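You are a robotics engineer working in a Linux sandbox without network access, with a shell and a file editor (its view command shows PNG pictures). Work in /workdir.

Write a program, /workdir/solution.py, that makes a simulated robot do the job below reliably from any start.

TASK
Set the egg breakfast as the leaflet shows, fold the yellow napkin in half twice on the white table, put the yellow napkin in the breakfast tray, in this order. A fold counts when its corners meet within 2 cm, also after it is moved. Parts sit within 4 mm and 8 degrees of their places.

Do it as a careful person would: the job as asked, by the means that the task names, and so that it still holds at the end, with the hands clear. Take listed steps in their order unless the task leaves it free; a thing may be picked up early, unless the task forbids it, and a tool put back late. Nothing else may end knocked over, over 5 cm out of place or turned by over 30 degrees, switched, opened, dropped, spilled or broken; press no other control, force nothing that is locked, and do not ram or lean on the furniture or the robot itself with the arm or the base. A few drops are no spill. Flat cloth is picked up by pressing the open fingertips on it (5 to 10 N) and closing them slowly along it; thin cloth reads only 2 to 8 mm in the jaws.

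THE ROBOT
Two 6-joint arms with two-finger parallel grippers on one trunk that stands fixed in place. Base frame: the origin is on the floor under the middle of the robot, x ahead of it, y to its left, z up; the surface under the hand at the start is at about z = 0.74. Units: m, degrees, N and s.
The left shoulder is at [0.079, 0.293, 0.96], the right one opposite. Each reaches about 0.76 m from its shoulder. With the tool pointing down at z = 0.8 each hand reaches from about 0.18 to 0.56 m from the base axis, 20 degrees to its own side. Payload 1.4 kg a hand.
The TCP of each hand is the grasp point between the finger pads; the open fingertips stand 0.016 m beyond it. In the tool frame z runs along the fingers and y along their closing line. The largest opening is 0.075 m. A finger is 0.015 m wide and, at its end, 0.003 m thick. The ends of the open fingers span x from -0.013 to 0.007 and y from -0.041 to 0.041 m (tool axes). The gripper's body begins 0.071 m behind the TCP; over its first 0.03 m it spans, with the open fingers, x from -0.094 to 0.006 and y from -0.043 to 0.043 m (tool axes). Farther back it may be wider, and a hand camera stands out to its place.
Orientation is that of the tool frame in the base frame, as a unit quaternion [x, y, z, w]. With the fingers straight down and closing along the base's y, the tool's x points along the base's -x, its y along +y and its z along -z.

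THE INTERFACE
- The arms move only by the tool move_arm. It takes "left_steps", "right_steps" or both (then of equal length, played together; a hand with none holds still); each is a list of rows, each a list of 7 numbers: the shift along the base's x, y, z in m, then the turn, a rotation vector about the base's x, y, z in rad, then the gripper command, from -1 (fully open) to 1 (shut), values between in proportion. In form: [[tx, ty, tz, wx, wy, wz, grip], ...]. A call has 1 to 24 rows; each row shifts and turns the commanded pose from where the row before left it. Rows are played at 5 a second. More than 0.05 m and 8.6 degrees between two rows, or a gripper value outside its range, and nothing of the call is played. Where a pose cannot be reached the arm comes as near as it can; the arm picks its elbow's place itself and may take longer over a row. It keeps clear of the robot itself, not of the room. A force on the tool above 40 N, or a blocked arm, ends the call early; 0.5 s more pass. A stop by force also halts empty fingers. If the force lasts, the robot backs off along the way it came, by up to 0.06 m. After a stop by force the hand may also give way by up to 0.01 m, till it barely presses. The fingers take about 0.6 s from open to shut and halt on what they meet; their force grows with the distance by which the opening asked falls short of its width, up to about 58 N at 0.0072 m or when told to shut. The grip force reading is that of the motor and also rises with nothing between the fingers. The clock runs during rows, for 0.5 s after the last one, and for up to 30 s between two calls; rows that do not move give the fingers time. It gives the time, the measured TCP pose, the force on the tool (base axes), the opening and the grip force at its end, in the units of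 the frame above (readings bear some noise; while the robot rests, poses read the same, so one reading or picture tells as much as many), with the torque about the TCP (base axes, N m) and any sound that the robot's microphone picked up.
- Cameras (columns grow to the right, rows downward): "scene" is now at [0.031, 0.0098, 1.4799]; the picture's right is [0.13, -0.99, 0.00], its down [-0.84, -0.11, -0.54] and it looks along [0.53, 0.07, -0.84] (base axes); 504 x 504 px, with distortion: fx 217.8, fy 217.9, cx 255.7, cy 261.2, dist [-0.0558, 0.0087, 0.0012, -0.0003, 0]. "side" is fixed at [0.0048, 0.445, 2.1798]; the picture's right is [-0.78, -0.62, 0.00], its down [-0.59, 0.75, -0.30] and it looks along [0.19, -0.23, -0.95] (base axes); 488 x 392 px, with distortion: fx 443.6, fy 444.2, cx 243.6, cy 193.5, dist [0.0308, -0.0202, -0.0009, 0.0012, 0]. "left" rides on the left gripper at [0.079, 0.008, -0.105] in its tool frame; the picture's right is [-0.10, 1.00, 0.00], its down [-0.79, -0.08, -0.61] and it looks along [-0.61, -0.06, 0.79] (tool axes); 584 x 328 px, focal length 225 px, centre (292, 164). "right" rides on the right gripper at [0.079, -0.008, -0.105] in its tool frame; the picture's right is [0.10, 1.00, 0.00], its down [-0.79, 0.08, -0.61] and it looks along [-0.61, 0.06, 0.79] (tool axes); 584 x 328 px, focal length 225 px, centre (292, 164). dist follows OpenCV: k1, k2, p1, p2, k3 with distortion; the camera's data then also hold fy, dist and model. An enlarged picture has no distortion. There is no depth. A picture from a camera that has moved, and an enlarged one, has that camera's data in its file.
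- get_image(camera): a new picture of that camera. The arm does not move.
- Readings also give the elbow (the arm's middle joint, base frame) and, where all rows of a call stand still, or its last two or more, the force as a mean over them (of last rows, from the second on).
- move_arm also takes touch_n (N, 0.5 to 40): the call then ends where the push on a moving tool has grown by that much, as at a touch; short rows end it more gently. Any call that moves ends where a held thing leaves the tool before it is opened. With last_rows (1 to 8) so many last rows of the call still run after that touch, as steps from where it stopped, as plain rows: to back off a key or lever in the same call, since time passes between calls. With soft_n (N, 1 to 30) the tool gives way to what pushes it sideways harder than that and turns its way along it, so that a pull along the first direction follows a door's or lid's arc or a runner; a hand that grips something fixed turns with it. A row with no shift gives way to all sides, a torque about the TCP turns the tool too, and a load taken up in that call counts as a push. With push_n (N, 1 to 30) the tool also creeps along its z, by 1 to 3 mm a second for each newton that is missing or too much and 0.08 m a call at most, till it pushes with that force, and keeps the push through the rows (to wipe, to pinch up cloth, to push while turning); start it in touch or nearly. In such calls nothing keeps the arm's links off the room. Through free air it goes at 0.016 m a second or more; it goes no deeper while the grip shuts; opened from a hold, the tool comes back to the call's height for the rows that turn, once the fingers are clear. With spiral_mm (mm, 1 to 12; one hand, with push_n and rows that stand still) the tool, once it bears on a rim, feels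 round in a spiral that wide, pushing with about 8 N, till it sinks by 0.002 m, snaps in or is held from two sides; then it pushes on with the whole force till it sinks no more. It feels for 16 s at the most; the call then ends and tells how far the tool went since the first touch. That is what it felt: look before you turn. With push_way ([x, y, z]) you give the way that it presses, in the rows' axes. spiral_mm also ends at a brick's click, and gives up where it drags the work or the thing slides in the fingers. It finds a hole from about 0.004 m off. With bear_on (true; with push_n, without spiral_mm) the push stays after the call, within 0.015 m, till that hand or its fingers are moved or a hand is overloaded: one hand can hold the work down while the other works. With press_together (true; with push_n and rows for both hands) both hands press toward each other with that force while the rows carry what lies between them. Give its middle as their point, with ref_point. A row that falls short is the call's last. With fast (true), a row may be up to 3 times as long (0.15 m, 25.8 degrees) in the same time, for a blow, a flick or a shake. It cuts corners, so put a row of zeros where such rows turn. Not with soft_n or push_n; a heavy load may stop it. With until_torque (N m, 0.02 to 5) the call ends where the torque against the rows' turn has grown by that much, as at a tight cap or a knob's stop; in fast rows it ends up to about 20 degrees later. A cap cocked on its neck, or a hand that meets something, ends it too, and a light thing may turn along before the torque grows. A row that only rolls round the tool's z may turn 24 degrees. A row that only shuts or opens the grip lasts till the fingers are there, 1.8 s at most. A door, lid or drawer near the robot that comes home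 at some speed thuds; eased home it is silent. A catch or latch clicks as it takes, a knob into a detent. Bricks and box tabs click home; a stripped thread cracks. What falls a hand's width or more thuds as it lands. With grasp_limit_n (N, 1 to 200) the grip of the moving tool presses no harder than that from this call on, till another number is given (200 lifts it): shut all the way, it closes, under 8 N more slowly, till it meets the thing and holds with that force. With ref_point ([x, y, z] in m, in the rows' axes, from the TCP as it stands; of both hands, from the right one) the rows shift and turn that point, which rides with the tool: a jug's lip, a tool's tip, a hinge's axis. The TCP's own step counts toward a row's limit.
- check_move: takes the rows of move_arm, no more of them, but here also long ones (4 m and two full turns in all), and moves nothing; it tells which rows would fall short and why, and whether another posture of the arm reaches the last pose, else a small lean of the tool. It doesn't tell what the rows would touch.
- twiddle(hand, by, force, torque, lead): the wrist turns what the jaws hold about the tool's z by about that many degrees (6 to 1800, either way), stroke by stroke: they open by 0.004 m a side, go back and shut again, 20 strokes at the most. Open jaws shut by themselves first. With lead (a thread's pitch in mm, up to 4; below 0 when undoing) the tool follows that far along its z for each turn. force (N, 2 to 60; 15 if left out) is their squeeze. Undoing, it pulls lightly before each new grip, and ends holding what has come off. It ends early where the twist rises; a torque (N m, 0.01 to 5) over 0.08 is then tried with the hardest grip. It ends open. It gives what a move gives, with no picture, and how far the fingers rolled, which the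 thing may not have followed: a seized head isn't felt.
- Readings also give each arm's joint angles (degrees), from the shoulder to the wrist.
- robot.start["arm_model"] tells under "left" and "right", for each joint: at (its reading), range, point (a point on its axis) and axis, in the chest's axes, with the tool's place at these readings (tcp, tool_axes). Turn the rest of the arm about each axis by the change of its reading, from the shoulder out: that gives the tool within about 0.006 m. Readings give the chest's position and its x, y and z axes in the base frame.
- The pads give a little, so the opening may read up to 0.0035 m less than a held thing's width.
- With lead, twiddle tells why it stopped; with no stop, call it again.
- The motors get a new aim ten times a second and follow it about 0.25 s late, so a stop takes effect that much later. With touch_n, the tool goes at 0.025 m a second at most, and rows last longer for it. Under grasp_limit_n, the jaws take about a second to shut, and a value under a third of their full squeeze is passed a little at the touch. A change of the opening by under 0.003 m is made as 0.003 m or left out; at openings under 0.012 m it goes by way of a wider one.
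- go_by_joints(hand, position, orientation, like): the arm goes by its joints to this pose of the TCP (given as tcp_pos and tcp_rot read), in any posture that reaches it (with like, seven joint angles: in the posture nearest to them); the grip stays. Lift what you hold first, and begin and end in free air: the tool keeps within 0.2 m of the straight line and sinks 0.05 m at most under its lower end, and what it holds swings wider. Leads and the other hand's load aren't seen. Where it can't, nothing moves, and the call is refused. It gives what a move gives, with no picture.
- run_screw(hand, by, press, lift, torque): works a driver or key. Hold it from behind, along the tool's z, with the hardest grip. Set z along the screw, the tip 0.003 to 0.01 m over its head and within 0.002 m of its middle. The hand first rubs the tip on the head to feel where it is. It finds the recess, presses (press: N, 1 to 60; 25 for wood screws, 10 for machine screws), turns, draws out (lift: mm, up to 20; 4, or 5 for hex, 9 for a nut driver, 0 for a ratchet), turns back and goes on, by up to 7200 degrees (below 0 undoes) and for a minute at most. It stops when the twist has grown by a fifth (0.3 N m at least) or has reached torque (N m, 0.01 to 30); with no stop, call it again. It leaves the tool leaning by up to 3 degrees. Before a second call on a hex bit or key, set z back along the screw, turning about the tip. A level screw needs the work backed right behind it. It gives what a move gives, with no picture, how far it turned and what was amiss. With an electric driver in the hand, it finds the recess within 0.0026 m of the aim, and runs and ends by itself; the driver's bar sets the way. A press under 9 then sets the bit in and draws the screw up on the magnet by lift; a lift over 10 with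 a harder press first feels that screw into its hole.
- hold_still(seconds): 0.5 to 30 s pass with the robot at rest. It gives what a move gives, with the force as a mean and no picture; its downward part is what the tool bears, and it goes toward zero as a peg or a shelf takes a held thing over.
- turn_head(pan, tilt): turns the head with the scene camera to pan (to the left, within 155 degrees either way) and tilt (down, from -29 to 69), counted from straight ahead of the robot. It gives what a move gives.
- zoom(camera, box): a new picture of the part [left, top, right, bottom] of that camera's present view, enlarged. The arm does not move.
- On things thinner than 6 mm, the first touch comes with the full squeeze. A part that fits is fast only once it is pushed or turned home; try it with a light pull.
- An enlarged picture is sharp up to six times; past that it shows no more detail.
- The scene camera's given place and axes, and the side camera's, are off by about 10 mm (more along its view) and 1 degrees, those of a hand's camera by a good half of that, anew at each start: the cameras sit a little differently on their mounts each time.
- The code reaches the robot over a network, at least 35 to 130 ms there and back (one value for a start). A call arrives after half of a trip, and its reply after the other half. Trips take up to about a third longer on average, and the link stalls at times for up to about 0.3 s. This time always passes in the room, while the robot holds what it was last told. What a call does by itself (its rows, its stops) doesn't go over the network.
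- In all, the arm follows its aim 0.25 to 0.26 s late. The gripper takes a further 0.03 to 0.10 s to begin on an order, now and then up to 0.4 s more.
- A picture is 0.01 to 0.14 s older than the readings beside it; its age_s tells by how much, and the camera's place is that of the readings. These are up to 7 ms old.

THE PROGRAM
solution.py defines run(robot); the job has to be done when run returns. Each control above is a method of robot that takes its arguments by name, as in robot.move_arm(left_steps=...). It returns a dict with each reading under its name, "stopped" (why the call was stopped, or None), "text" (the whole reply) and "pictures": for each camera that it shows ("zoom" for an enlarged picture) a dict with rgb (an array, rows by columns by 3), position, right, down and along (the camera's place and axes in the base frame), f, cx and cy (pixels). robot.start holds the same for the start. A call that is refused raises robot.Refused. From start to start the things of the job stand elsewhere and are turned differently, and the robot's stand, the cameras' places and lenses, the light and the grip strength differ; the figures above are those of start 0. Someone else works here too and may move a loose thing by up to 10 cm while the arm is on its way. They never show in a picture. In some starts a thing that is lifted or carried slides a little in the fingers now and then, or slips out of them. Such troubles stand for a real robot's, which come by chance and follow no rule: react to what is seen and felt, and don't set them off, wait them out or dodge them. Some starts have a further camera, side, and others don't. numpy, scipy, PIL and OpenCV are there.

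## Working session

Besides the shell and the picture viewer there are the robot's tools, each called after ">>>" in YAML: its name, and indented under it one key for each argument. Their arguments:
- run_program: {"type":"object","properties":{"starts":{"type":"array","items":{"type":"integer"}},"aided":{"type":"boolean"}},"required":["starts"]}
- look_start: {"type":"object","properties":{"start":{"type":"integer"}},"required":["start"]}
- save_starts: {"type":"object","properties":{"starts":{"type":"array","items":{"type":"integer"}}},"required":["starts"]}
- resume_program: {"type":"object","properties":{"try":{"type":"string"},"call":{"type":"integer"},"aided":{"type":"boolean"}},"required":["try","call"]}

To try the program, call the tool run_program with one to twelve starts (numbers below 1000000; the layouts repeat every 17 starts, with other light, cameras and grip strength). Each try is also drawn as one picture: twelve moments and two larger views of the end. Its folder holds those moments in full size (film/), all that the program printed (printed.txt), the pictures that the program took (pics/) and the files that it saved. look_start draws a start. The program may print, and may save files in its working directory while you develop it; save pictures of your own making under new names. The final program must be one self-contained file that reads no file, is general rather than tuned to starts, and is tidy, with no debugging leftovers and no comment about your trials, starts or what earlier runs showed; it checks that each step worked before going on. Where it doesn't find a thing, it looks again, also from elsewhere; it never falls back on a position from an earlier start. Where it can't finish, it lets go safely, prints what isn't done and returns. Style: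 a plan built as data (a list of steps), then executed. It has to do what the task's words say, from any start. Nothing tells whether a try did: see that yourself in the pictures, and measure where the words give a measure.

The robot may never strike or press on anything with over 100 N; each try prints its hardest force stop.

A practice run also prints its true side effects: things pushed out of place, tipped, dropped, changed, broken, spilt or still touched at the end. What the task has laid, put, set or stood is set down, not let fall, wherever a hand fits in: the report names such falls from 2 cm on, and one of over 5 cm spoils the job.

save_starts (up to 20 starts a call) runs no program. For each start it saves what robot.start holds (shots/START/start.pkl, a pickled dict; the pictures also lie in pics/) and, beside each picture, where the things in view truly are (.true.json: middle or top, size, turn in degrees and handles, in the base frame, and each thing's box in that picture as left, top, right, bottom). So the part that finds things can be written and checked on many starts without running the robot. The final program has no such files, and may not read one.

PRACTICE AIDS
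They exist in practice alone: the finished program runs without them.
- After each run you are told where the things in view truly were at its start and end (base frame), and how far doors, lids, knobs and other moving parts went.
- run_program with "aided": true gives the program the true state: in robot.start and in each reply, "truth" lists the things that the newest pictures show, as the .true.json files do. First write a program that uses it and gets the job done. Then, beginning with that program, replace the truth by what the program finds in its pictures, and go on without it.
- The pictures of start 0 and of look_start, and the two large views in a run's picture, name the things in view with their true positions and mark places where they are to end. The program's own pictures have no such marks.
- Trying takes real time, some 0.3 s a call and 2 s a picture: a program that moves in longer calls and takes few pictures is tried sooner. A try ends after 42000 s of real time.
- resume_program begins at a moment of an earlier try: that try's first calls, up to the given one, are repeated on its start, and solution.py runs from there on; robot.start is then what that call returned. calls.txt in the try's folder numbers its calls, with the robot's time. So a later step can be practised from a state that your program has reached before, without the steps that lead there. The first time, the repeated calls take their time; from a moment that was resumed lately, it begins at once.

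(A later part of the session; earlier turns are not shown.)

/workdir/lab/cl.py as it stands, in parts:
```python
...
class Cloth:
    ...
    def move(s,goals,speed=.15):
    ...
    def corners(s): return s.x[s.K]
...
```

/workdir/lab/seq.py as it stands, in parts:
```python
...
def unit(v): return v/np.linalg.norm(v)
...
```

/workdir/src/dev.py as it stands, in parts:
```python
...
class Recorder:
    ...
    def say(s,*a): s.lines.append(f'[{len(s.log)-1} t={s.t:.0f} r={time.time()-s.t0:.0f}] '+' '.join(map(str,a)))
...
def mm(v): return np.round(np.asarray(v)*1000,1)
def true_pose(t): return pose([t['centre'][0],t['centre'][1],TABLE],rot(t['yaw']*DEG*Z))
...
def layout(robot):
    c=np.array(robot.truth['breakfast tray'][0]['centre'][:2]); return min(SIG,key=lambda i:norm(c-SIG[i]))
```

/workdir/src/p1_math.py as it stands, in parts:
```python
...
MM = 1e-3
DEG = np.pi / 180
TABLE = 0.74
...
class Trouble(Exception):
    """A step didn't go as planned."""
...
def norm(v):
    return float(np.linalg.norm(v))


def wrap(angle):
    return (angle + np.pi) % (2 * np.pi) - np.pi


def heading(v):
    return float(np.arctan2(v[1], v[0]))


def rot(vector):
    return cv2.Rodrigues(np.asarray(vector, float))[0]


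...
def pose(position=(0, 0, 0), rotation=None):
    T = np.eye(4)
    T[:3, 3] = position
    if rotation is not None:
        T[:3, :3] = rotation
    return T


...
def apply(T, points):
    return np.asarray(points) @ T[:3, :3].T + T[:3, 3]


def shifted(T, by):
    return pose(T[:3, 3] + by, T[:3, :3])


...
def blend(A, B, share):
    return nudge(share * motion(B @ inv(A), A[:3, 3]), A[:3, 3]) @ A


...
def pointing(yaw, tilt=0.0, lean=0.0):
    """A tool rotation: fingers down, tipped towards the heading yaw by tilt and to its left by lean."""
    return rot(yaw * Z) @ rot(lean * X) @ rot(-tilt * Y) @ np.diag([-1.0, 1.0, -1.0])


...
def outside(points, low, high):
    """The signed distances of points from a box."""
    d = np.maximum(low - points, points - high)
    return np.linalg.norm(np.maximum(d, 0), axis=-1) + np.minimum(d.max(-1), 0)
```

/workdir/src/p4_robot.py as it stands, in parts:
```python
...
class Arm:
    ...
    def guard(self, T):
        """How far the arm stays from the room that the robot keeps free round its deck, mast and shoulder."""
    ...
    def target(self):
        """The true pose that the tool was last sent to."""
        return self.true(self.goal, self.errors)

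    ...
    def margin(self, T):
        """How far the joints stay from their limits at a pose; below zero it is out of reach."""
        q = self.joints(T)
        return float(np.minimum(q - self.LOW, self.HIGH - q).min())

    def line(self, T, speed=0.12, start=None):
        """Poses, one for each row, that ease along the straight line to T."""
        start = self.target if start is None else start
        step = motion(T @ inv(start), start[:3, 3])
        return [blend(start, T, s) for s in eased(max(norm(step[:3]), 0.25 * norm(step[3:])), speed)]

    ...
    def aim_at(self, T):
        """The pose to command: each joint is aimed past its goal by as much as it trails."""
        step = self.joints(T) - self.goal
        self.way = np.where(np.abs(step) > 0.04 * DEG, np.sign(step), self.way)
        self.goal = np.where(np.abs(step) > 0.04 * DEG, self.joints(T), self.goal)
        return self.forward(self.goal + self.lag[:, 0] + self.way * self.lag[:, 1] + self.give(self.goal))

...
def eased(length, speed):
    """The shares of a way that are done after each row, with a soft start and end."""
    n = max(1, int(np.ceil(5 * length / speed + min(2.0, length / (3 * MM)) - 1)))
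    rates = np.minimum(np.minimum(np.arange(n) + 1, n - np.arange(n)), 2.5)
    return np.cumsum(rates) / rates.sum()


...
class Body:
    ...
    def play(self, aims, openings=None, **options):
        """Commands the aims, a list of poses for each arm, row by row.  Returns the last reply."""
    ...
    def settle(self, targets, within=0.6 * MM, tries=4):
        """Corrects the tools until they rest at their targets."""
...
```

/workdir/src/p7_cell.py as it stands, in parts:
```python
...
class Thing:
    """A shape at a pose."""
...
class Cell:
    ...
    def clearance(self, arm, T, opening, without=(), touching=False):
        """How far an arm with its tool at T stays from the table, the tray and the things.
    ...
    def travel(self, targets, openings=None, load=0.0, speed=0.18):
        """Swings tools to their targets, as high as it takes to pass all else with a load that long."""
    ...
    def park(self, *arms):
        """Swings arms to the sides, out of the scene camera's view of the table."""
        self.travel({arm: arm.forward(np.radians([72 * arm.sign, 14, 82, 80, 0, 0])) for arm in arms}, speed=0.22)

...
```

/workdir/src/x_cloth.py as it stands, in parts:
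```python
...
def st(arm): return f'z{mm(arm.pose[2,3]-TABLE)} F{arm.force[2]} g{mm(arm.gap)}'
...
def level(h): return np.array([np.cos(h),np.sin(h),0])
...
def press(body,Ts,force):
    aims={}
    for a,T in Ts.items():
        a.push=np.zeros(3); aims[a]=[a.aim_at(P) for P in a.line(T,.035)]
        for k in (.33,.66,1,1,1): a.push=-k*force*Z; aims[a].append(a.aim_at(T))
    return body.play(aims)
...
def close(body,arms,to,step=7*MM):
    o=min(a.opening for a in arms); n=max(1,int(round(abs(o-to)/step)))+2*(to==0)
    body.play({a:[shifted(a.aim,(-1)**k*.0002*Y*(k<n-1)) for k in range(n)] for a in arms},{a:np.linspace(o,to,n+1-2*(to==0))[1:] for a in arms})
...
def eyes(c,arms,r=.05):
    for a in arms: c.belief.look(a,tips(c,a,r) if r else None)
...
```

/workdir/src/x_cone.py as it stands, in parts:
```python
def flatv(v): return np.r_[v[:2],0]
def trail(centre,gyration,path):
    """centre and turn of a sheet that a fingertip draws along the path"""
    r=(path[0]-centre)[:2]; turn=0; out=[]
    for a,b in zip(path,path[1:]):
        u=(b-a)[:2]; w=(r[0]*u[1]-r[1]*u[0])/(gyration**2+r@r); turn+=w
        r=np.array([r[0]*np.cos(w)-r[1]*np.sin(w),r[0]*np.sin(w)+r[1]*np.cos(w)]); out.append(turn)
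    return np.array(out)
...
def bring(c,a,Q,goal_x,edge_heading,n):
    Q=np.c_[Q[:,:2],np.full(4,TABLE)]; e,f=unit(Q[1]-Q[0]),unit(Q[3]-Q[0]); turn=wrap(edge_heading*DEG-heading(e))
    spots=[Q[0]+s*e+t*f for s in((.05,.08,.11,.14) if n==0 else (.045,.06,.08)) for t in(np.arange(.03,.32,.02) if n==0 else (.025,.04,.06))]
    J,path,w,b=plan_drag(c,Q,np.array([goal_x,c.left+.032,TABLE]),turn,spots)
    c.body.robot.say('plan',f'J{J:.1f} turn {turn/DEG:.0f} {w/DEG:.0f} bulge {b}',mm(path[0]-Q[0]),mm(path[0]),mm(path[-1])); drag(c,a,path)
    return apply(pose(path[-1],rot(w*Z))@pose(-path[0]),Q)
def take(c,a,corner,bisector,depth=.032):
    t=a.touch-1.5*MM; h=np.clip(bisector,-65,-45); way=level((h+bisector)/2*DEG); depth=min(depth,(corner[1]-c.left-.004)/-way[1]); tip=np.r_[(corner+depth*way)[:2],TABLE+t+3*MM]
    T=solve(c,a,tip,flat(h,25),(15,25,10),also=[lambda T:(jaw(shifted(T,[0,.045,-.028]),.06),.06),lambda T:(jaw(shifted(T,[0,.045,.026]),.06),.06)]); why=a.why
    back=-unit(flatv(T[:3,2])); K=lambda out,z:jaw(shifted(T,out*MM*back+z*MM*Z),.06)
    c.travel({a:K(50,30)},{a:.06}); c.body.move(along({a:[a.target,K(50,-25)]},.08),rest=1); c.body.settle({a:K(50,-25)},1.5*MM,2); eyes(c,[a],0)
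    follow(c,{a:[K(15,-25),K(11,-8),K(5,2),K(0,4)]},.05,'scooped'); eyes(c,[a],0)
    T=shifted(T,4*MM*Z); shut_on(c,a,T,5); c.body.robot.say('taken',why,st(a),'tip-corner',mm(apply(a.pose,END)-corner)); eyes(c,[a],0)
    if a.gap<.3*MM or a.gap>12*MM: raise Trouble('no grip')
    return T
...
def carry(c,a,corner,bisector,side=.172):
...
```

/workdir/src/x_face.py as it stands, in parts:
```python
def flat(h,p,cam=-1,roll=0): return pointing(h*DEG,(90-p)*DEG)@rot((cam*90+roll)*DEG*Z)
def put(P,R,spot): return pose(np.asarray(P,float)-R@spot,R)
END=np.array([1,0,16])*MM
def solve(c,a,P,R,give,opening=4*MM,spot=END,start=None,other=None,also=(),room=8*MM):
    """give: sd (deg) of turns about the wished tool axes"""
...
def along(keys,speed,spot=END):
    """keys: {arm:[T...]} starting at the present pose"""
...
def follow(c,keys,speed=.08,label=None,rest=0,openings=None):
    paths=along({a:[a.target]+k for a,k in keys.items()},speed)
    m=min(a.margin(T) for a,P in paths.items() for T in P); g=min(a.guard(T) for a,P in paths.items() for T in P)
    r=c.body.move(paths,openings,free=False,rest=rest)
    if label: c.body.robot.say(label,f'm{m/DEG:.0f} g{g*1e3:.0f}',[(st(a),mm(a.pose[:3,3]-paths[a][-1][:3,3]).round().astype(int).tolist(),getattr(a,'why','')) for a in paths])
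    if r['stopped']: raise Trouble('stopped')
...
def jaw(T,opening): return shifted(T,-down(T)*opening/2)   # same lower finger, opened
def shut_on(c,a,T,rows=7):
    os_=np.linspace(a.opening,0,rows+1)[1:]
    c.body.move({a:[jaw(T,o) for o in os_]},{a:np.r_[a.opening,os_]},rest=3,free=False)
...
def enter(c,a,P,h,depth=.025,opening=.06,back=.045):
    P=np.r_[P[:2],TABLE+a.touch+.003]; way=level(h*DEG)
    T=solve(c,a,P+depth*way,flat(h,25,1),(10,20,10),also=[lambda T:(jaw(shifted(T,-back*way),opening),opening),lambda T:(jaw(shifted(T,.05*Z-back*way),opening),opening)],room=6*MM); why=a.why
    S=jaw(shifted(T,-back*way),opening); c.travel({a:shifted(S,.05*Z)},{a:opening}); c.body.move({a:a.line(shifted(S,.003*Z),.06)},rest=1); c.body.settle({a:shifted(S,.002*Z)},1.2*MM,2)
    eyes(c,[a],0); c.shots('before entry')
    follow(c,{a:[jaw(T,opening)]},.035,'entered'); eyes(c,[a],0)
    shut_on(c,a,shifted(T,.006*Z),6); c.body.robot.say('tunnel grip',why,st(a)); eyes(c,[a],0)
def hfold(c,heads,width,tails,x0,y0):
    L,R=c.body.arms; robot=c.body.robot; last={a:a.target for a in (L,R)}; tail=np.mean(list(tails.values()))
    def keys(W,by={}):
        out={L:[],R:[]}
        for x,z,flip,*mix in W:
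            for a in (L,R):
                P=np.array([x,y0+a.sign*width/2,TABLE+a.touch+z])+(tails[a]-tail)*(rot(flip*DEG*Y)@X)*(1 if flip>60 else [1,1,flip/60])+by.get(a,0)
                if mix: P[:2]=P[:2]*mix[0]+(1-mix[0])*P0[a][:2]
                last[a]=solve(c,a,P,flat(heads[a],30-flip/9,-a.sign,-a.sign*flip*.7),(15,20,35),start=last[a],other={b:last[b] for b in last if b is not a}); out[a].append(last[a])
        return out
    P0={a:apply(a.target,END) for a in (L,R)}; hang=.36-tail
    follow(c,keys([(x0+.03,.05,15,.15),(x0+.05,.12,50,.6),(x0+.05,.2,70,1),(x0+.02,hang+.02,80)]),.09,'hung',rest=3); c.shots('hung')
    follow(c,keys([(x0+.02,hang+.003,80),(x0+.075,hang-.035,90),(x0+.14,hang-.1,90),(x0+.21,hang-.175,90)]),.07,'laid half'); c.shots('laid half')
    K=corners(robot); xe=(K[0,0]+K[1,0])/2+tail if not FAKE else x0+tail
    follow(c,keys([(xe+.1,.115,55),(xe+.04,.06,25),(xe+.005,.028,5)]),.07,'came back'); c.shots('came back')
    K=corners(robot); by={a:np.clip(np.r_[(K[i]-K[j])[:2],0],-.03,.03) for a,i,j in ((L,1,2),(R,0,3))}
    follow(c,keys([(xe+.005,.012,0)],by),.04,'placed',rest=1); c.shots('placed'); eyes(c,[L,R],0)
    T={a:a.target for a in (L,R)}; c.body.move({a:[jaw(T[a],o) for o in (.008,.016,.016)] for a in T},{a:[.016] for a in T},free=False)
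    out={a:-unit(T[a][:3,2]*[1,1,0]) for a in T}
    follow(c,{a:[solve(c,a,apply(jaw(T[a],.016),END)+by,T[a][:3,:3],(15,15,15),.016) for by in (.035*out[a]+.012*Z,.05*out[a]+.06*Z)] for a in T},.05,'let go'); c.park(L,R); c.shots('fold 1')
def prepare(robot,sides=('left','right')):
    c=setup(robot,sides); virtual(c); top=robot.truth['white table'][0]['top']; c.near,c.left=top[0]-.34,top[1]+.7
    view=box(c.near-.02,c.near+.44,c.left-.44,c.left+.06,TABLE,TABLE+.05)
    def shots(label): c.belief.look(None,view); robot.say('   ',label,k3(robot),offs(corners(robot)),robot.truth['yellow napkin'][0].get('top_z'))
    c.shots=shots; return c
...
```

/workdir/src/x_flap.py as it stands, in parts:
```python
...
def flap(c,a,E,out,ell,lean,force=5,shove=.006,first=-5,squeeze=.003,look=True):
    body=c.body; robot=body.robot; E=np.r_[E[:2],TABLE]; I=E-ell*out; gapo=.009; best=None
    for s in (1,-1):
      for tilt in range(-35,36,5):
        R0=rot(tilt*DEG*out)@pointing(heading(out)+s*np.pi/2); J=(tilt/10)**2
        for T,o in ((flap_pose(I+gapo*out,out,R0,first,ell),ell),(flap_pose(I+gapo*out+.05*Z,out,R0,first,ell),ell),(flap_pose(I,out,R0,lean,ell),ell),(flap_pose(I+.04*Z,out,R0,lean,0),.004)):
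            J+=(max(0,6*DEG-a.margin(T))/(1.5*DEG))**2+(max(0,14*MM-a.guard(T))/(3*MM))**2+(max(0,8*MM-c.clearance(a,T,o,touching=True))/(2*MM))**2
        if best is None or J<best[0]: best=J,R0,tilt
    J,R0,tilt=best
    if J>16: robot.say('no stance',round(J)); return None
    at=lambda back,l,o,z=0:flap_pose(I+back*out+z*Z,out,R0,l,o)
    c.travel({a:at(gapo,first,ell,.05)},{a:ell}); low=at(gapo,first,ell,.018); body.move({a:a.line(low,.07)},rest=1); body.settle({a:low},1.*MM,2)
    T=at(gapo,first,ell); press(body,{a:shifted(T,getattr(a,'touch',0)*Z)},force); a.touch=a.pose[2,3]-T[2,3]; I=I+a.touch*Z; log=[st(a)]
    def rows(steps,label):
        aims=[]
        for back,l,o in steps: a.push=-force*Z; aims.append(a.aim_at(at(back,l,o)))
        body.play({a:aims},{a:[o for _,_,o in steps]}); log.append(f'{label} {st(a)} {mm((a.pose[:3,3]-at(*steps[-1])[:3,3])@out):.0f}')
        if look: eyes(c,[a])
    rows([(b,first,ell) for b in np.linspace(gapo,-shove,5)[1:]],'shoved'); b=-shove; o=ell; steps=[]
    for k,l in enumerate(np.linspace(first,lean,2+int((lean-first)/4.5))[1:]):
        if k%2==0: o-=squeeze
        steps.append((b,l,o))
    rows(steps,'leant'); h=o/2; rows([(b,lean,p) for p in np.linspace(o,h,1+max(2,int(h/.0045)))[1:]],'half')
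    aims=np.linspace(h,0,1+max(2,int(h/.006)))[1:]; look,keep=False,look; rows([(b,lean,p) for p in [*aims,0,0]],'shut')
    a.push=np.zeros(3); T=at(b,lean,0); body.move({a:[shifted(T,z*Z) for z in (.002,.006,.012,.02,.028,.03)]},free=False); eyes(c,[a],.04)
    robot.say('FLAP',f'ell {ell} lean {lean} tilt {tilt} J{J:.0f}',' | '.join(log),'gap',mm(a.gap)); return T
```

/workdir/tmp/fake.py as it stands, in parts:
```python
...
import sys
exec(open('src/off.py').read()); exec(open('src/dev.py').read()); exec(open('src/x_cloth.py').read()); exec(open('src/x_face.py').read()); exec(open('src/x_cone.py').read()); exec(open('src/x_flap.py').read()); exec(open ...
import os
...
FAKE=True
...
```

```bash
cd /workdir
cat > src/x_two.py <<'E'
class Board:
    def distance(s,p): return np.maximum(outside(p,[-.21,-.0965,0],[.21,.0965,.265]),(-(p[:,1]+.0965)+.27*p[:,2])*.96)
def leaflet(c):
    robot=c.body.robot; t=robot.truth.get('leaflet')
    c.things.append(Thing(Board(),true_pose(t[0]) if t else pose([c.near+.53,c.left-.47,TABLE],rot(-90*DEG*Z))))
def frame(Q): return unit(flatv(Q[1]-Q[0]+Q[2]-Q[3])),unit(flatv(Q[3]-Q[0]+Q[2]-Q[1]))
def plan2(c,Q,goal,turn,spots):
    centre=Q.mean(0); g=np.linspace(.05,.95,10); pts=np.array([Q[0]+s*(Q[1]-Q[0])+t*(Q[3]-Q[0]) for s in g for t in g]); gy=np.linalg.norm(pts-centre,axis=1).mean(); best=None
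    s=np.linspace(0,1,25)[:,None]
    for p in spots:
      for bulge in (0,-.08,.08,-.16,.16):
        w=turn
        for _ in range(2):
            q=goal+rot(w*Z)@(p-Q[0]); path=p+s*(q-p)+4*s*(1-s)*bulge*np.cross(q-p,Z); ws=trail(centre,gy,path); w=ws[-1]
        J=((w-turn)/(4*DEG))**2+(bulge/.12)**2+(max(0,path[:,1].max()-c.left+.015)/.002)**2+(max(0,max(c.near+.02,.265)-path[:,0].min())/.005)**2+(max(0,.07-(p-centre)@unit(q-p))/.05)**2+(max(0,np.linalg.norm(path-[.06,.3,TABLE],axis=1).max()-.5)/.04)**2
        if best is None or J<best[0]: best=J,path,w,bulge
    return best
def haul(c,a,path,force=8):
    body=c.body; by=flatv(path[-1]-path[0]); path=np.c_[path[:,:2],np.full(len(path),TABLE)]; n=len(path)-1; up=lambda z:[lambda T:(shifted(T,z*Z),4*MM)]
    A=solve(c,a,path[0],pointing(heading(path[n//2]-a.base)),(25,15,60),also=up(.06),room=12*MM); why=a.why
    B=solve(c,a,path[-1],A[:3,:3],(15,15,15),also=up(.06),room=12*MM); why+=a.why
    A=solve(c,a,path[0],B[:3,:3],(15,15,15),also=up(.06),room=12*MM)
    c.travel({a:shifted(A,.06*Z)},{a:0.}); low=shifted(A,.022*Z); body.move({a:a.line(low,.07)},rest=1); body.settle({a:low},1.*MM,2)
    press(body,{a:shifted(A,getattr(a,'touch',0)*Z)},force); s0=st(a); p0=apply(a.pose,END); a.touch=p0[2]-TABLE
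    d=np.r_[0,np.cumsum(np.linalg.norm(np.diff(path,axis=0),axis=1))]; u=eased(d[-1],.06); pts=np.array([np.interp(u*d[-1],d,k) for k in path.T]).T; aims=[]; last=path[0]
    for p,s in zip(pts,u):
        a.push=-force*Z+.35*force*unit(flatv(p-last)); last=p; aims.append(a.aim_at(put(p+a.touch*Z,blend(A,B,s)[:3,:3],END)))
    body.play({a:aims+aims[-1:]*2}); p1=apply(a.pose,END); a.touch=p1[2]-TABLE
    body.robot.say('dragged',why,s0,st(a),'touch',mm(a.touch),'wanted',mm(by[:2]),'got',mm((p1-p0)[:2]))
    a.push=np.zeros(3); body.move({a:[put(p1+z*Z,B[:3,:3],END) for z in (.001,.004,.01,.025,.045,.06)]},free=False)
def shift(c,a,Q,goal,way):
    Q=np.c_[Q[:,:2],np.full(4,TABLE)]; e,f=frame(Q); turn=wrap(way*DEG-heading(f)); W,H=norm(Q[1]-Q[0]),norm(Q[3]-Q[0])
    spots=[Q[0]+s*e+t*f for s in np.arange(.035,W-.03,.025) for t in np.arange(.035,H-.03,.025)]
    J,path,w,b=plan2(c,Q,np.r_[goal[:2],TABLE],turn,spots)
    c.body.robot.say('plan',f'J{J:.1f} turn {turn/DEG:.0f} {w/DEG:.0f} bulge {b}',mm(path[0]-Q[0]),mm(path[0]),mm(path[-1])); haul(c,a,path)
    return apply(pose(path[-1],rot(w*Z))@pose(-path[0]),Q)
def hold(a,K,e,f,out):
    """notes how the hand holds corner K; out: 1 at the right corner, -1 at the left"""
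    G=apply(a.pose,END); a.inset,a.tail=out*(K-G)@e,(G-K)@f; a.flat=rot(-heading(f)*Z)@a.target[:3,:3]
def take2(c,a,corner,bisector,depth=.032):
    t=a.touch-1.5*MM; h=np.clip(bisector,-65,-48); way=level((h+bisector)/2*DEG); depth=min(depth,(corner[1]-c.left-.002)/-way[1]); tip=np.r_[(corner+depth*way)[:2],TABLE+t+3*MM]
    T=solve(c,a,tip,flat(h,27),(15,25,10),also=[lambda T:(jaw(shifted(T,[0,.045,-.028]),.06),.06),lambda T:(jaw(shifted(T,[0,.045,.026]),.06),.06)]); why=a.why
    back=-unit(flatv(T[:3,2])); K=lambda out,z:jaw(shifted(T,out*MM*back+z*MM*Z),.06)
    c.travel({a:K(55,30)},{a:.06}); c.body.move(along({a:[a.target,K(55,-25)]},.08),rest=1); c.body.settle({a:K(55,-25)},1.5*MM,1)
    follow(c,{a:[K(24,-25),K(17,-8),K(8,3),K(0,5)]},.05,'scooped')
    T=shifted(T,5*MM*Z); shut_on(c,a,T,5); c.body.robot.say('taken',why,st(a),'tip-corner',mm(apply(a.pose,END)-corner)); eyes(c,[a],0)
    if a.gap<.3*MM or a.gap>12*MM: raise Trouble('no grip')
def raise_edge(c,a,by,H,turn):
    G=apply(a.target,END); R=a.target[:3,:3]; last=a.target; keys=[]
    for s,h in ((.06,.25),(.4,.65),(1,1)):
        last=solve(c,a,G+s*by+h*H*Z,rot(h*turn)@R,(20,20,25),start=last); keys.append(last)
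    follow(c,{a:keys},.08,'raised',rest=1)
def trace(c,a,where,e,f,entry,depth,pitch,slant,opening=.06,inset=.024):
    """e: along the edge towards the corner"""
    body=c.body; robot=body.robot; K=np.r_[where()[:2],TABLE+.003]; h=heading(f)/DEG-a.sign*slant; S=K-entry*e-.008*f; best=None
    for cam in (-a.sign,a.sign):
        T=solve(c,a,S,flat(h,pitch,cam),(10,10,8),opening,also=[lambda T,b=b:(jaw(shifted(T,b),opening),opening) for b in (0*Z,.05*Z-.02*f,(depth+.008)*f,(depth+.008)*f+(entry-inset)*e)],room=8*MM); J=float(a.why.split('J')[1][:-1])+(6 if cam==a.sign else 0)
        if best is None or J<best[0]: best=J,T,a.why+f'cam{cam}'
        if J<6: break
    _,T,why=best; at=lambda P:jaw(put(P,T[:3,:3],END),opening)
    c.travel({a:at(S+.05*Z-.02*f)},{a:opening}); low=at(S+.02*Z-.004*f); body.move({a:a.line(low,.07)},rest=1); body.settle({a:low},1.*MM,2)
    press(body,{a:at(S+(getattr(a,'touch',0)-.004)*Z)},3); dz=a.pose[2,3]-at(S)[2,3]; s0=st(a); a.touch=dz+.0005; a.push=np.zeros(3); S=S+(dz+.002)*Z
    body.move({a:[at(S+.002*Z),at(S+.002*Z),at(S)]},free=False); eyes(c,[a],0); c.shots('before entry')
    P=S+(depth+.008)*f+.008*e; follow(c,{a:[at(P)]},.04,'entered'); eyes(c,[a],0)
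    K=where(); P=np.r_[(K-(inset+.022)*e+depth*f)[:2],S[2]]; follow(c,{a:[at(P)]},.04,'traced'); eyes(c,[a],0); c.shots('traced')
    K=where(); P=P+np.clip((K-P)@e-inset,0,.045)*e+.003*Z; follow(c,{a:[at(P)]},.04); eyes(c,[a],0); K=where()
    shut_on(c,a,put(P+.003*Z,T[:3,:3],END),5); robot.say('trace grip',why,s0,'dz',mm(dz),st(a),'corner-tip',mm(K-apply(a.pose,END)),'now',mm(where()-apply(a.pose,END))); eyes(c,[a],0)
    if a.gap<.3*MM or a.gap>12*MM: raise Trouble('no grip')
    D=np.r_[(where()-apply(a.pose,END))[:2],0]; D*=norm(where()-apply(a.pose,END))/norm(D)
    return apply(a.pose,END)+D*(not FAKE)+FAKE*(inset*e-depth*f)
def hfold2(c,span,length,O,way,lower,upper,slack=.004,tip=.45,over=0.):
    L,R=c.body.arms; robot=c.body.robot; last={a:a.target for a in (L,R)}; tail=(L.tail+R.tail)/2; f=level(way*DEG); n=np.cross(Z,f); half={a:span/2-a.inset-slack/2 for a in (L,R)}
    robot.say('holds',[(mm(a.inset),mm(a.tail)) for a in (L,R)]); P0={a:apply(a.target,END) for a in (L,R)}; R0={a:a.target for a in (L,R)}
    def keys(W,by={}):
        out={L:[],R:[]}
        for s,z,flip,*mix in W:
            P={a:np.r_[O[:2],TABLE+a.touch+z]+s*f+a.sign*half[a]*n+(a.tail-tail)*(rot(flip*DEG*n)@f*[1,1,-1])+by.get(a,0) for a in (L,R)}
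            W_={a:rot(way*DEG*Z)@rot(flip*tip*DEG*Y)@a.flat for a in (L,R)}
            if mix:
                m=mix[0]; P={a:np.r_[(m*P[a]+(1-m)*P0[a])[:2],max(P[a][2],P0[a][2])] for a in P}; W_={a:blend(R0[a],pose(rotation=W_[a]),m)[:3,:3] for a in P}
                d=P[L]-P[R]; extra=norm(d)-half[L]-half[R]+.006
                if extra>0: P[L]=P[L]-extra/2*unit(d); P[R]=P[R]+extra/2*unit(d)
            for a in (L,R):
                last[a]=solve(c,a,P[a],W_[a],(15,20,25),start=last[a],other={b:last[b] for b in last if b is not a}); out[a].append(last[a])
        return out
    hang=length-tail; h=length/2
    follow(c,keys([(.03,.05,15,.1),(.04,.13,50,.35),(.04,.23,70,.7),(.02,hang+.025,80)]),.10,'hung',rest=3); c.shots('hung')
    follow(c,keys([(.012,hang+.002,80),(.065,hang-.035,90),(.13,hang-.1,90),(h+.03+over,h-tail+.008-over,90)]),.08,'laid half'); c.shots('laid half'); eyes(c,[L,R],0)
    s=tail+(0 if FAKE else np.clip((np.mean(list(lower().values()),axis=0)-np.r_[O[:2],TABLE])@f,-.06,.06))
    follow(c,keys([(s+.1,.115,55),(s+.04,.062,25),(s+.012,.035,5)]),.07,'came back'); c.shots('came back'); eyes(c,[L,R],0)
    by={a:np.clip(flatv(lower()[a]-upper()[a]),-.035,.035)*(not FAKE) for a in (L,R)}; robot.say('by',[mm(v[:2]) for v in by.values()])
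    follow(c,keys([(s+.012,.016,0),(s+.012,.009,0)],by),.04,'placed',rest=1); c.shots('placed'); eyes(c,[L,R],0)
    T={a:a.target for a in (L,R)}; side={a:abs(T[a][2,1])>.4 for a in T}; wide={a:.016 if side[a] else .024 for a in T}; J=lambda a,o:jaw(T[a],o*side[a])
    c.body.move({a:[J(a,o) for o in (.008,.016,.016)] for a in T},{a:[wide[a]] for a in T},free=False)
    out={a:-unit(T[a][:3,2]*[1,1,0]) if side[a] else .5*Z for a in T}
    follow(c,{a:[solve(c,a,apply(J(a,.016),END)+by,T[a][:3,:3],(15,15,15),.016) for by in (.032*out[a]+.008*Z,.045*out[a]+.06*Z)] for a in T},.05,'let go'); c.park(L,R)
def nip(c,a,M,e,opening,force=6):
    body=c.body; best=None; M=np.r_[M[:2],TABLE]
    for s in (1,-1):
      for tilt in range(-45,46,5):
        R0=rot(tilt*DEG*e)@pointing(heading(e)+s*np.pi/2); T=put(M,R0,np.array([-2,0,16])*MM); T=shifted(T,(TABLE-apply(T,np.array([[-10,0,16],[6,0,16]])*MM)[:,2].min())*Z); J=(tilt/12)**2
        for U in (T,shifted(T,.06*Z)): J+=(max(0,7*DEG-a.margin(U))/(1.5*DEG))**2+(max(0,14*MM-a.guard(U))/(3*MM))**2+(max(0,8*MM-c.clearance(a,U,opening,touching=True))/(2*MM))**2
        if best is None or J<best[0]: best=J,T,tilt
    J,T,tilt=best; c.travel({a:shifted(T,.06*Z)},{a:opening}); low=shifted(T,.035*Z); body.move({a:a.line(low,.07)},rest=1); body.settle({a:low},1.*MM,2); eyes(c,[a],0)
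    press(body,{a:shifted(T,a.touch*Z)},force); a.touch=a.pose[2,3]-T[2,3]; s0=st(a); eyes(c,[a],0); close(body,[a],0); a.push=np.zeros(3); T=shifted(T,a.touch*Z)
    body.move({a:[shifted(T,z*Z) for z in (.002,.006,.01)]},free=False); body.robot.say('nipped',f'tilt {tilt} J{J:.0f}',s0,st(a)); eyes(c,[a],0)
    if a.gap<.3*MM: raise Trouble('no nip')
E
cat > src/e17.py <<'E'
@recorded
def run(robot):
    n=[1,3,4,5,6,7,8,9,10,13,14,16].index(layout(robot))
    (de,df,H),entry=[((.105,.085,.2),.115),((.06,.05,.15),.15),((.13,.10,.22),.10)][n%3 if n not in (1,10) else 0]; depth,pitch=[(.028,40),(.034,35)][n//3%2]; slant=[40,30][n%2]; wide=[.045,.06][n//2%2]
    robot.say('variant',de,df,H,entry,depth,pitch,slant,wide); c=prepare(robot); leaflet(c); L,R=c.body.arms; now=lambda:corners(robot)
    Q=shift(c,L,now()[[2,3,0,1]],np.array([max(.335,min(now()[2,0],.36)),c.left+.03]),4); c.shots('brought')
    if not FAKE: Q=now()[[2,3,0,1]]
    e,f=frame(Q); take2(c,L,Q[0],heading(e+f)/DEG); hold(L,Q[0] if FAKE else now()[2],e,f,-1)
    raise_edge(c,L,de*e+df*f,H,30*DEG*np.cross(Z,unit(e+f))); c.shots('raised')
    if not FAKE: f=unit(flatv(now()[0]-now()[3])); e=np.cross(f,Z)
    hold(R,trace(c,R,lambda:Q[1] if FAKE else now()[3],e,f,entry,depth,pitch,slant),e,f,1)
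    O=np.array([.335,c.left-.19]); hfold2(c,.353,.36,O,-6,lambda:{L:now()[1],R:now()[0]},lambda:{L:now()[2],R:now()[3]}); c.shots('FOLD 1'); K=now()
    if FAKE: K=np.r_[O,TABLE]+np.array([[0,-.176,0],[0,.176,0],[0,.176,0],[0,-.176,0]])@rot(-6*DEG*Z).T
    if max(norm(K[1]-K[2]),norm(K[0]-K[3]))>.05: return
    def strip(K):
        A,B=K[[0,3]].mean(0),K[[1,2]].mean(0); w=.174*np.cross(unit(flatv(B-A)),Z); return np.array([A,A+w,B+w,B])
    Q=shift(c,L,strip(K),np.array([.365,c.left-.225]),35); c.park(L); c.shots('turned')
    if not FAKE: Q=strip(now())
    e,f=frame(Q); M=Q[1]+.016*f+(.012-wide/2)*e; nip(c,R,M,e,wide); R.inset,R.tail,R.flat=wide/2-.002,.016,rot(-heading(f)*Z)@R.target[:3,:3]; c.shots('nipped')
    raise_edge(c,R,-.012*e+.025*f,.085,15*DEG*np.cross(Z,unit(f-e))); c.shots('raised')
    hold(L,trace(c,L,lambda:Q[0] if FAKE else now()[[0,3]].mean(0),-e,f,.075,.026,40,45),e,f,-1)
    hfold2(c,.174,.353,np.array([.345,min(c.left-.11,.27)]),0,lambda:{L:now()[[1,2]].mean(0),R:now()[[1,2]].mean(0)},lambda:{L:now()[[0,3]].mean(0),R:now()[[0,3]].mean(0)}); c.shots('FOLD 2')
E
sed -i "s#exec(open('src/x_flap.py').read());#exec(open('src/x_two.py').read());#" tmp/fake.py; time N=9000 python3 tmp/fake.py src/e17.py 1 2>&1 | grep -v "^\[[^]]*\]     " | cut -c1-250
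```

```text
1 [0 t=0 r=0] variant 0.105 0.085 0.2 0.115 0.028 40 40 0.045
[2 t=7 r=1] plan J0.9 turn 4 1 bulge 0 [ 209.5 -159.4    0. ] [473.5 333.6 740. ] [549.4 387.2 740. ]
[6 t=17 r=2] dragged [l h0 p90 x[0, 0, 0] m37 g202 c87 a480 J0][l h13 p85 x[0, -5, 0] m17 g267 c87 a480 J0] z16.0 F0 g2.0 z16.0 F0 g2.0 touch -0.0 wanted [75.9 53.7] got [75.9 53.7]
[10 t=27 r=4] scooped m14 g98 [('z40.5 F0 g2.0', [0, 0, 0], '[l h-46 p28 x[-1, -2, 0] m24 g103 c59 a480 J0]')]
[11 t=29 r=4] taken [l h-46 p28 x[-1, -2, 0] m24 g103 c59 a480 J0] z14.0 F0 g2.0 tip-corner [ 22.3 -22.9   6.5]
[12 t=33 r=4] raised m20 g98 [('z220.3 F0 g2.0', [0, 0, 0], '[l h-47 p58 x[0, 0, 0] m20 g226 c235 a480 J0]')]
[18 t=48 r=6] entered m9 g30 [('z34.3 F0 g2.0', [0, 0, 0], '[r h44 p40 x[0, 2, 0] m8 g12 c23 a119 J0]')]
[19 t=50 r=6] traced m12 g63 [('z34.3 F0 g2.0', [0, 0, 0], '[r h44 p40 x[0, 2, 0] m8 g12 c23 a119 J0]')]
[21 t=54 r=6] trace grip [r h44 p40 x[0, 2, 0] m8 g12 c23 a119 J0]cam1 z32.3 F0 g2.0 dz -4.0 z17.3 F0 g2.0 corner-tip [-27.5 -24.6  -7. ] now [-27.5 -24.6  -7. ]
[21 t=54 r=6] holds [(23.4, 21.7), (24.2, 28.1)]
[22 t=59 r=7] hung m7 g50 [('z367.4 F0 g2.0', [0, 0, 0], '[l h-25 p41 x[18, -33, -3] m7 g233 c235 a181 J4]'), ('z372.7 F0 g2.0', [0, 0, 0], '[r h76 p56 x[-2, 3, -12] m7 g232 c212 a189 J0]')]
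[23 t=64 r=9] laid half m7 g223 [('z171.7 F0 g2.0', [0, 0, 0], '[l h-48 p49 x[11, -20, -1] m8 g307 c192 a239 J2]'), ('z175.4 F0 g2.0', [0, 0, 0], '[r h71 p54 x[-8, 0, -1] m7 g297 c104 a271 J0]')]
[24 t=67 r=10] came back m7 g42 [('z42.5 F0 g2.0', [0, 0, 0], '[l h-54 p29 x[0, 0, 0] m24 g94 c58 a178 J0]'), ('z42.4 F0 g2.0', [0, 0, 0], '[r h37 p42 x[0, 0, 0] m8 g42 c24 a158 J0]')]
[24 t=67 r=10] by [array([0., 0.]), array([ 0., -0.])]
[25 t=69 r=11] placed m8 g36 [('z16.5 F0 g2.0', [0, 0, 0], '[l h-53 p28 x[0, 0, 0] m27 g93 c41 a167 J0]'), ('z16.5 F0 g2.0', [0, 0, 0], '[r h31 p43 x[3, -3, -6] m12 g36 c8 a169 J0]')]
[27 t=73 r=11] let go m8 g9 [('z83.6 F0 g2.0', [0, 0, 0], '[l h-53 p28 x[0, 0, 0] m8 g106 c108 a167 J0]'), ('z82.3 F0 g2.0', [0, 0, 0], '[r h31 p43 x[0, 0, 0] m10 g21 c52 a126 J0]')]
[29 t=81 r=12] plan J4.6 turn -49 -48 bulge -0.08 [ 84.2 227.4   0. ] [400.8 372.4 740. ] [590.4 374.5 740. ]
[33 t=93 r=13] dragged [l h0 p90 x[0, 0, 0] m49 g130 c87 a480 J0][l h13 p76 x[0, -14, 0] m17 g291 c87 a480 J1] z15.8 F0 g2.0 z15.8 F0 g2.0 touch -0.0 wanted [189.6   2.1] got [189.6   2.2]
[41 t=114 r=14] nipped tilt 35 J9 z13.1 F0 g2.0 z23.1 F0 g2.0
[42 t=116 r=14] raised m7 g176 [('z106.9 F0 g2.0', [0, 0, 0], '[r h25 p47 x[1, -17, 0] m8 g181 c96 a266 J1]')]
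[47 t=126 r=17] entered m12 g66 [('z32.4 F0 g2.0', [0, 0, 0], '[l h-13 p39 x[-1, -3, 0] m5 g20 c23 a44 J66]')]
[48 t=128 r=17] traced m15 g77 [('z32.4 F0 g2.0', [0, 0, 0], '[l h-13 p39 x[-1, -3, 0] m5 g20 c23 a44 J66]')]
[50 t=131 r=17] trace grip [l h-22 p41 x[-3, 10, -11] m8 g36 c8 a60 J25]cam-1 z30.4 F0 g2.0 dz -4.0 z17.3 F0 g2.0 corner-tip [-35.2   3.9  -7. ] now [-35.2   3.9  -7. ]
[50 t=131 r=17] holds [(24.0, 26.0), (20.5, 16.0)]
[51 t=136 r=19] hung m7 g52 [('z370.2 F0 g2.0', [0, 0, 0], '[l h-41 p50 x[27, -23, 0] m7 g211 c235 a107 J4]'), ('z359.3 F0 g2.0', [0, 0, 0], '[r h37 p39 x[-29, -43, -5] m7 g182 c212 a97 J8]')]
[52 t=141 r=21] laid half m7 g183 [('z176.2 F0 g2.0', [0, 0, 0], '[l h-71 p48 x[19, -7, 1] m7 g313 c166 a135 J2]'), ('z164.9 F0 g2.0', [0, 0, 0], '[r h31 p35 x[-29, -52, 0] m8 g223 c143 a117 J10]')]
[53 t=144 r=22] came back m7 g40 [('z42.4 F0 g2.0', [0, 0, 0], '[l h-60 p43 x[0, 0, 0] m38 g90 c38 a118 J0]'), ('z44.4 F0 g2.0', [0, 0, 0], '[r h3 p53 x[-2, -4, 0] m8 g40 c71 a85 J0]')]
[53 t=144 r=22] by [array([0., 0.]), array([0., 0.])]
[54 t=146 r=22] placed m7 g40 [('z15.8 F0 g2.0', [0, 0, 0], '[l h-59 p41 x[0, 0, 0] m37 g82 c11 a95 J0]'), ('z19.0 F0 g2.0', [0, 0, 0], '[r h3 p54 x[-2, -1, 0] m7 g41 c49 a92 J0]')]
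[56 t=150 r=23] let go m7 g41 [('z81.5 F0 g2.0', [0, 0, 0], '[l h-59 p41 x[0, 0, 0] m38 g85 c77 a102 J0]'), ('z101.3 F0 g2.0', [0, 0, 0], '[r h7 p53 x[-2, -1, 0] m7 g47 c114 a110 J0]')]

real	0m25.268s
user	0m24.378s
sys	0m0.129s
```

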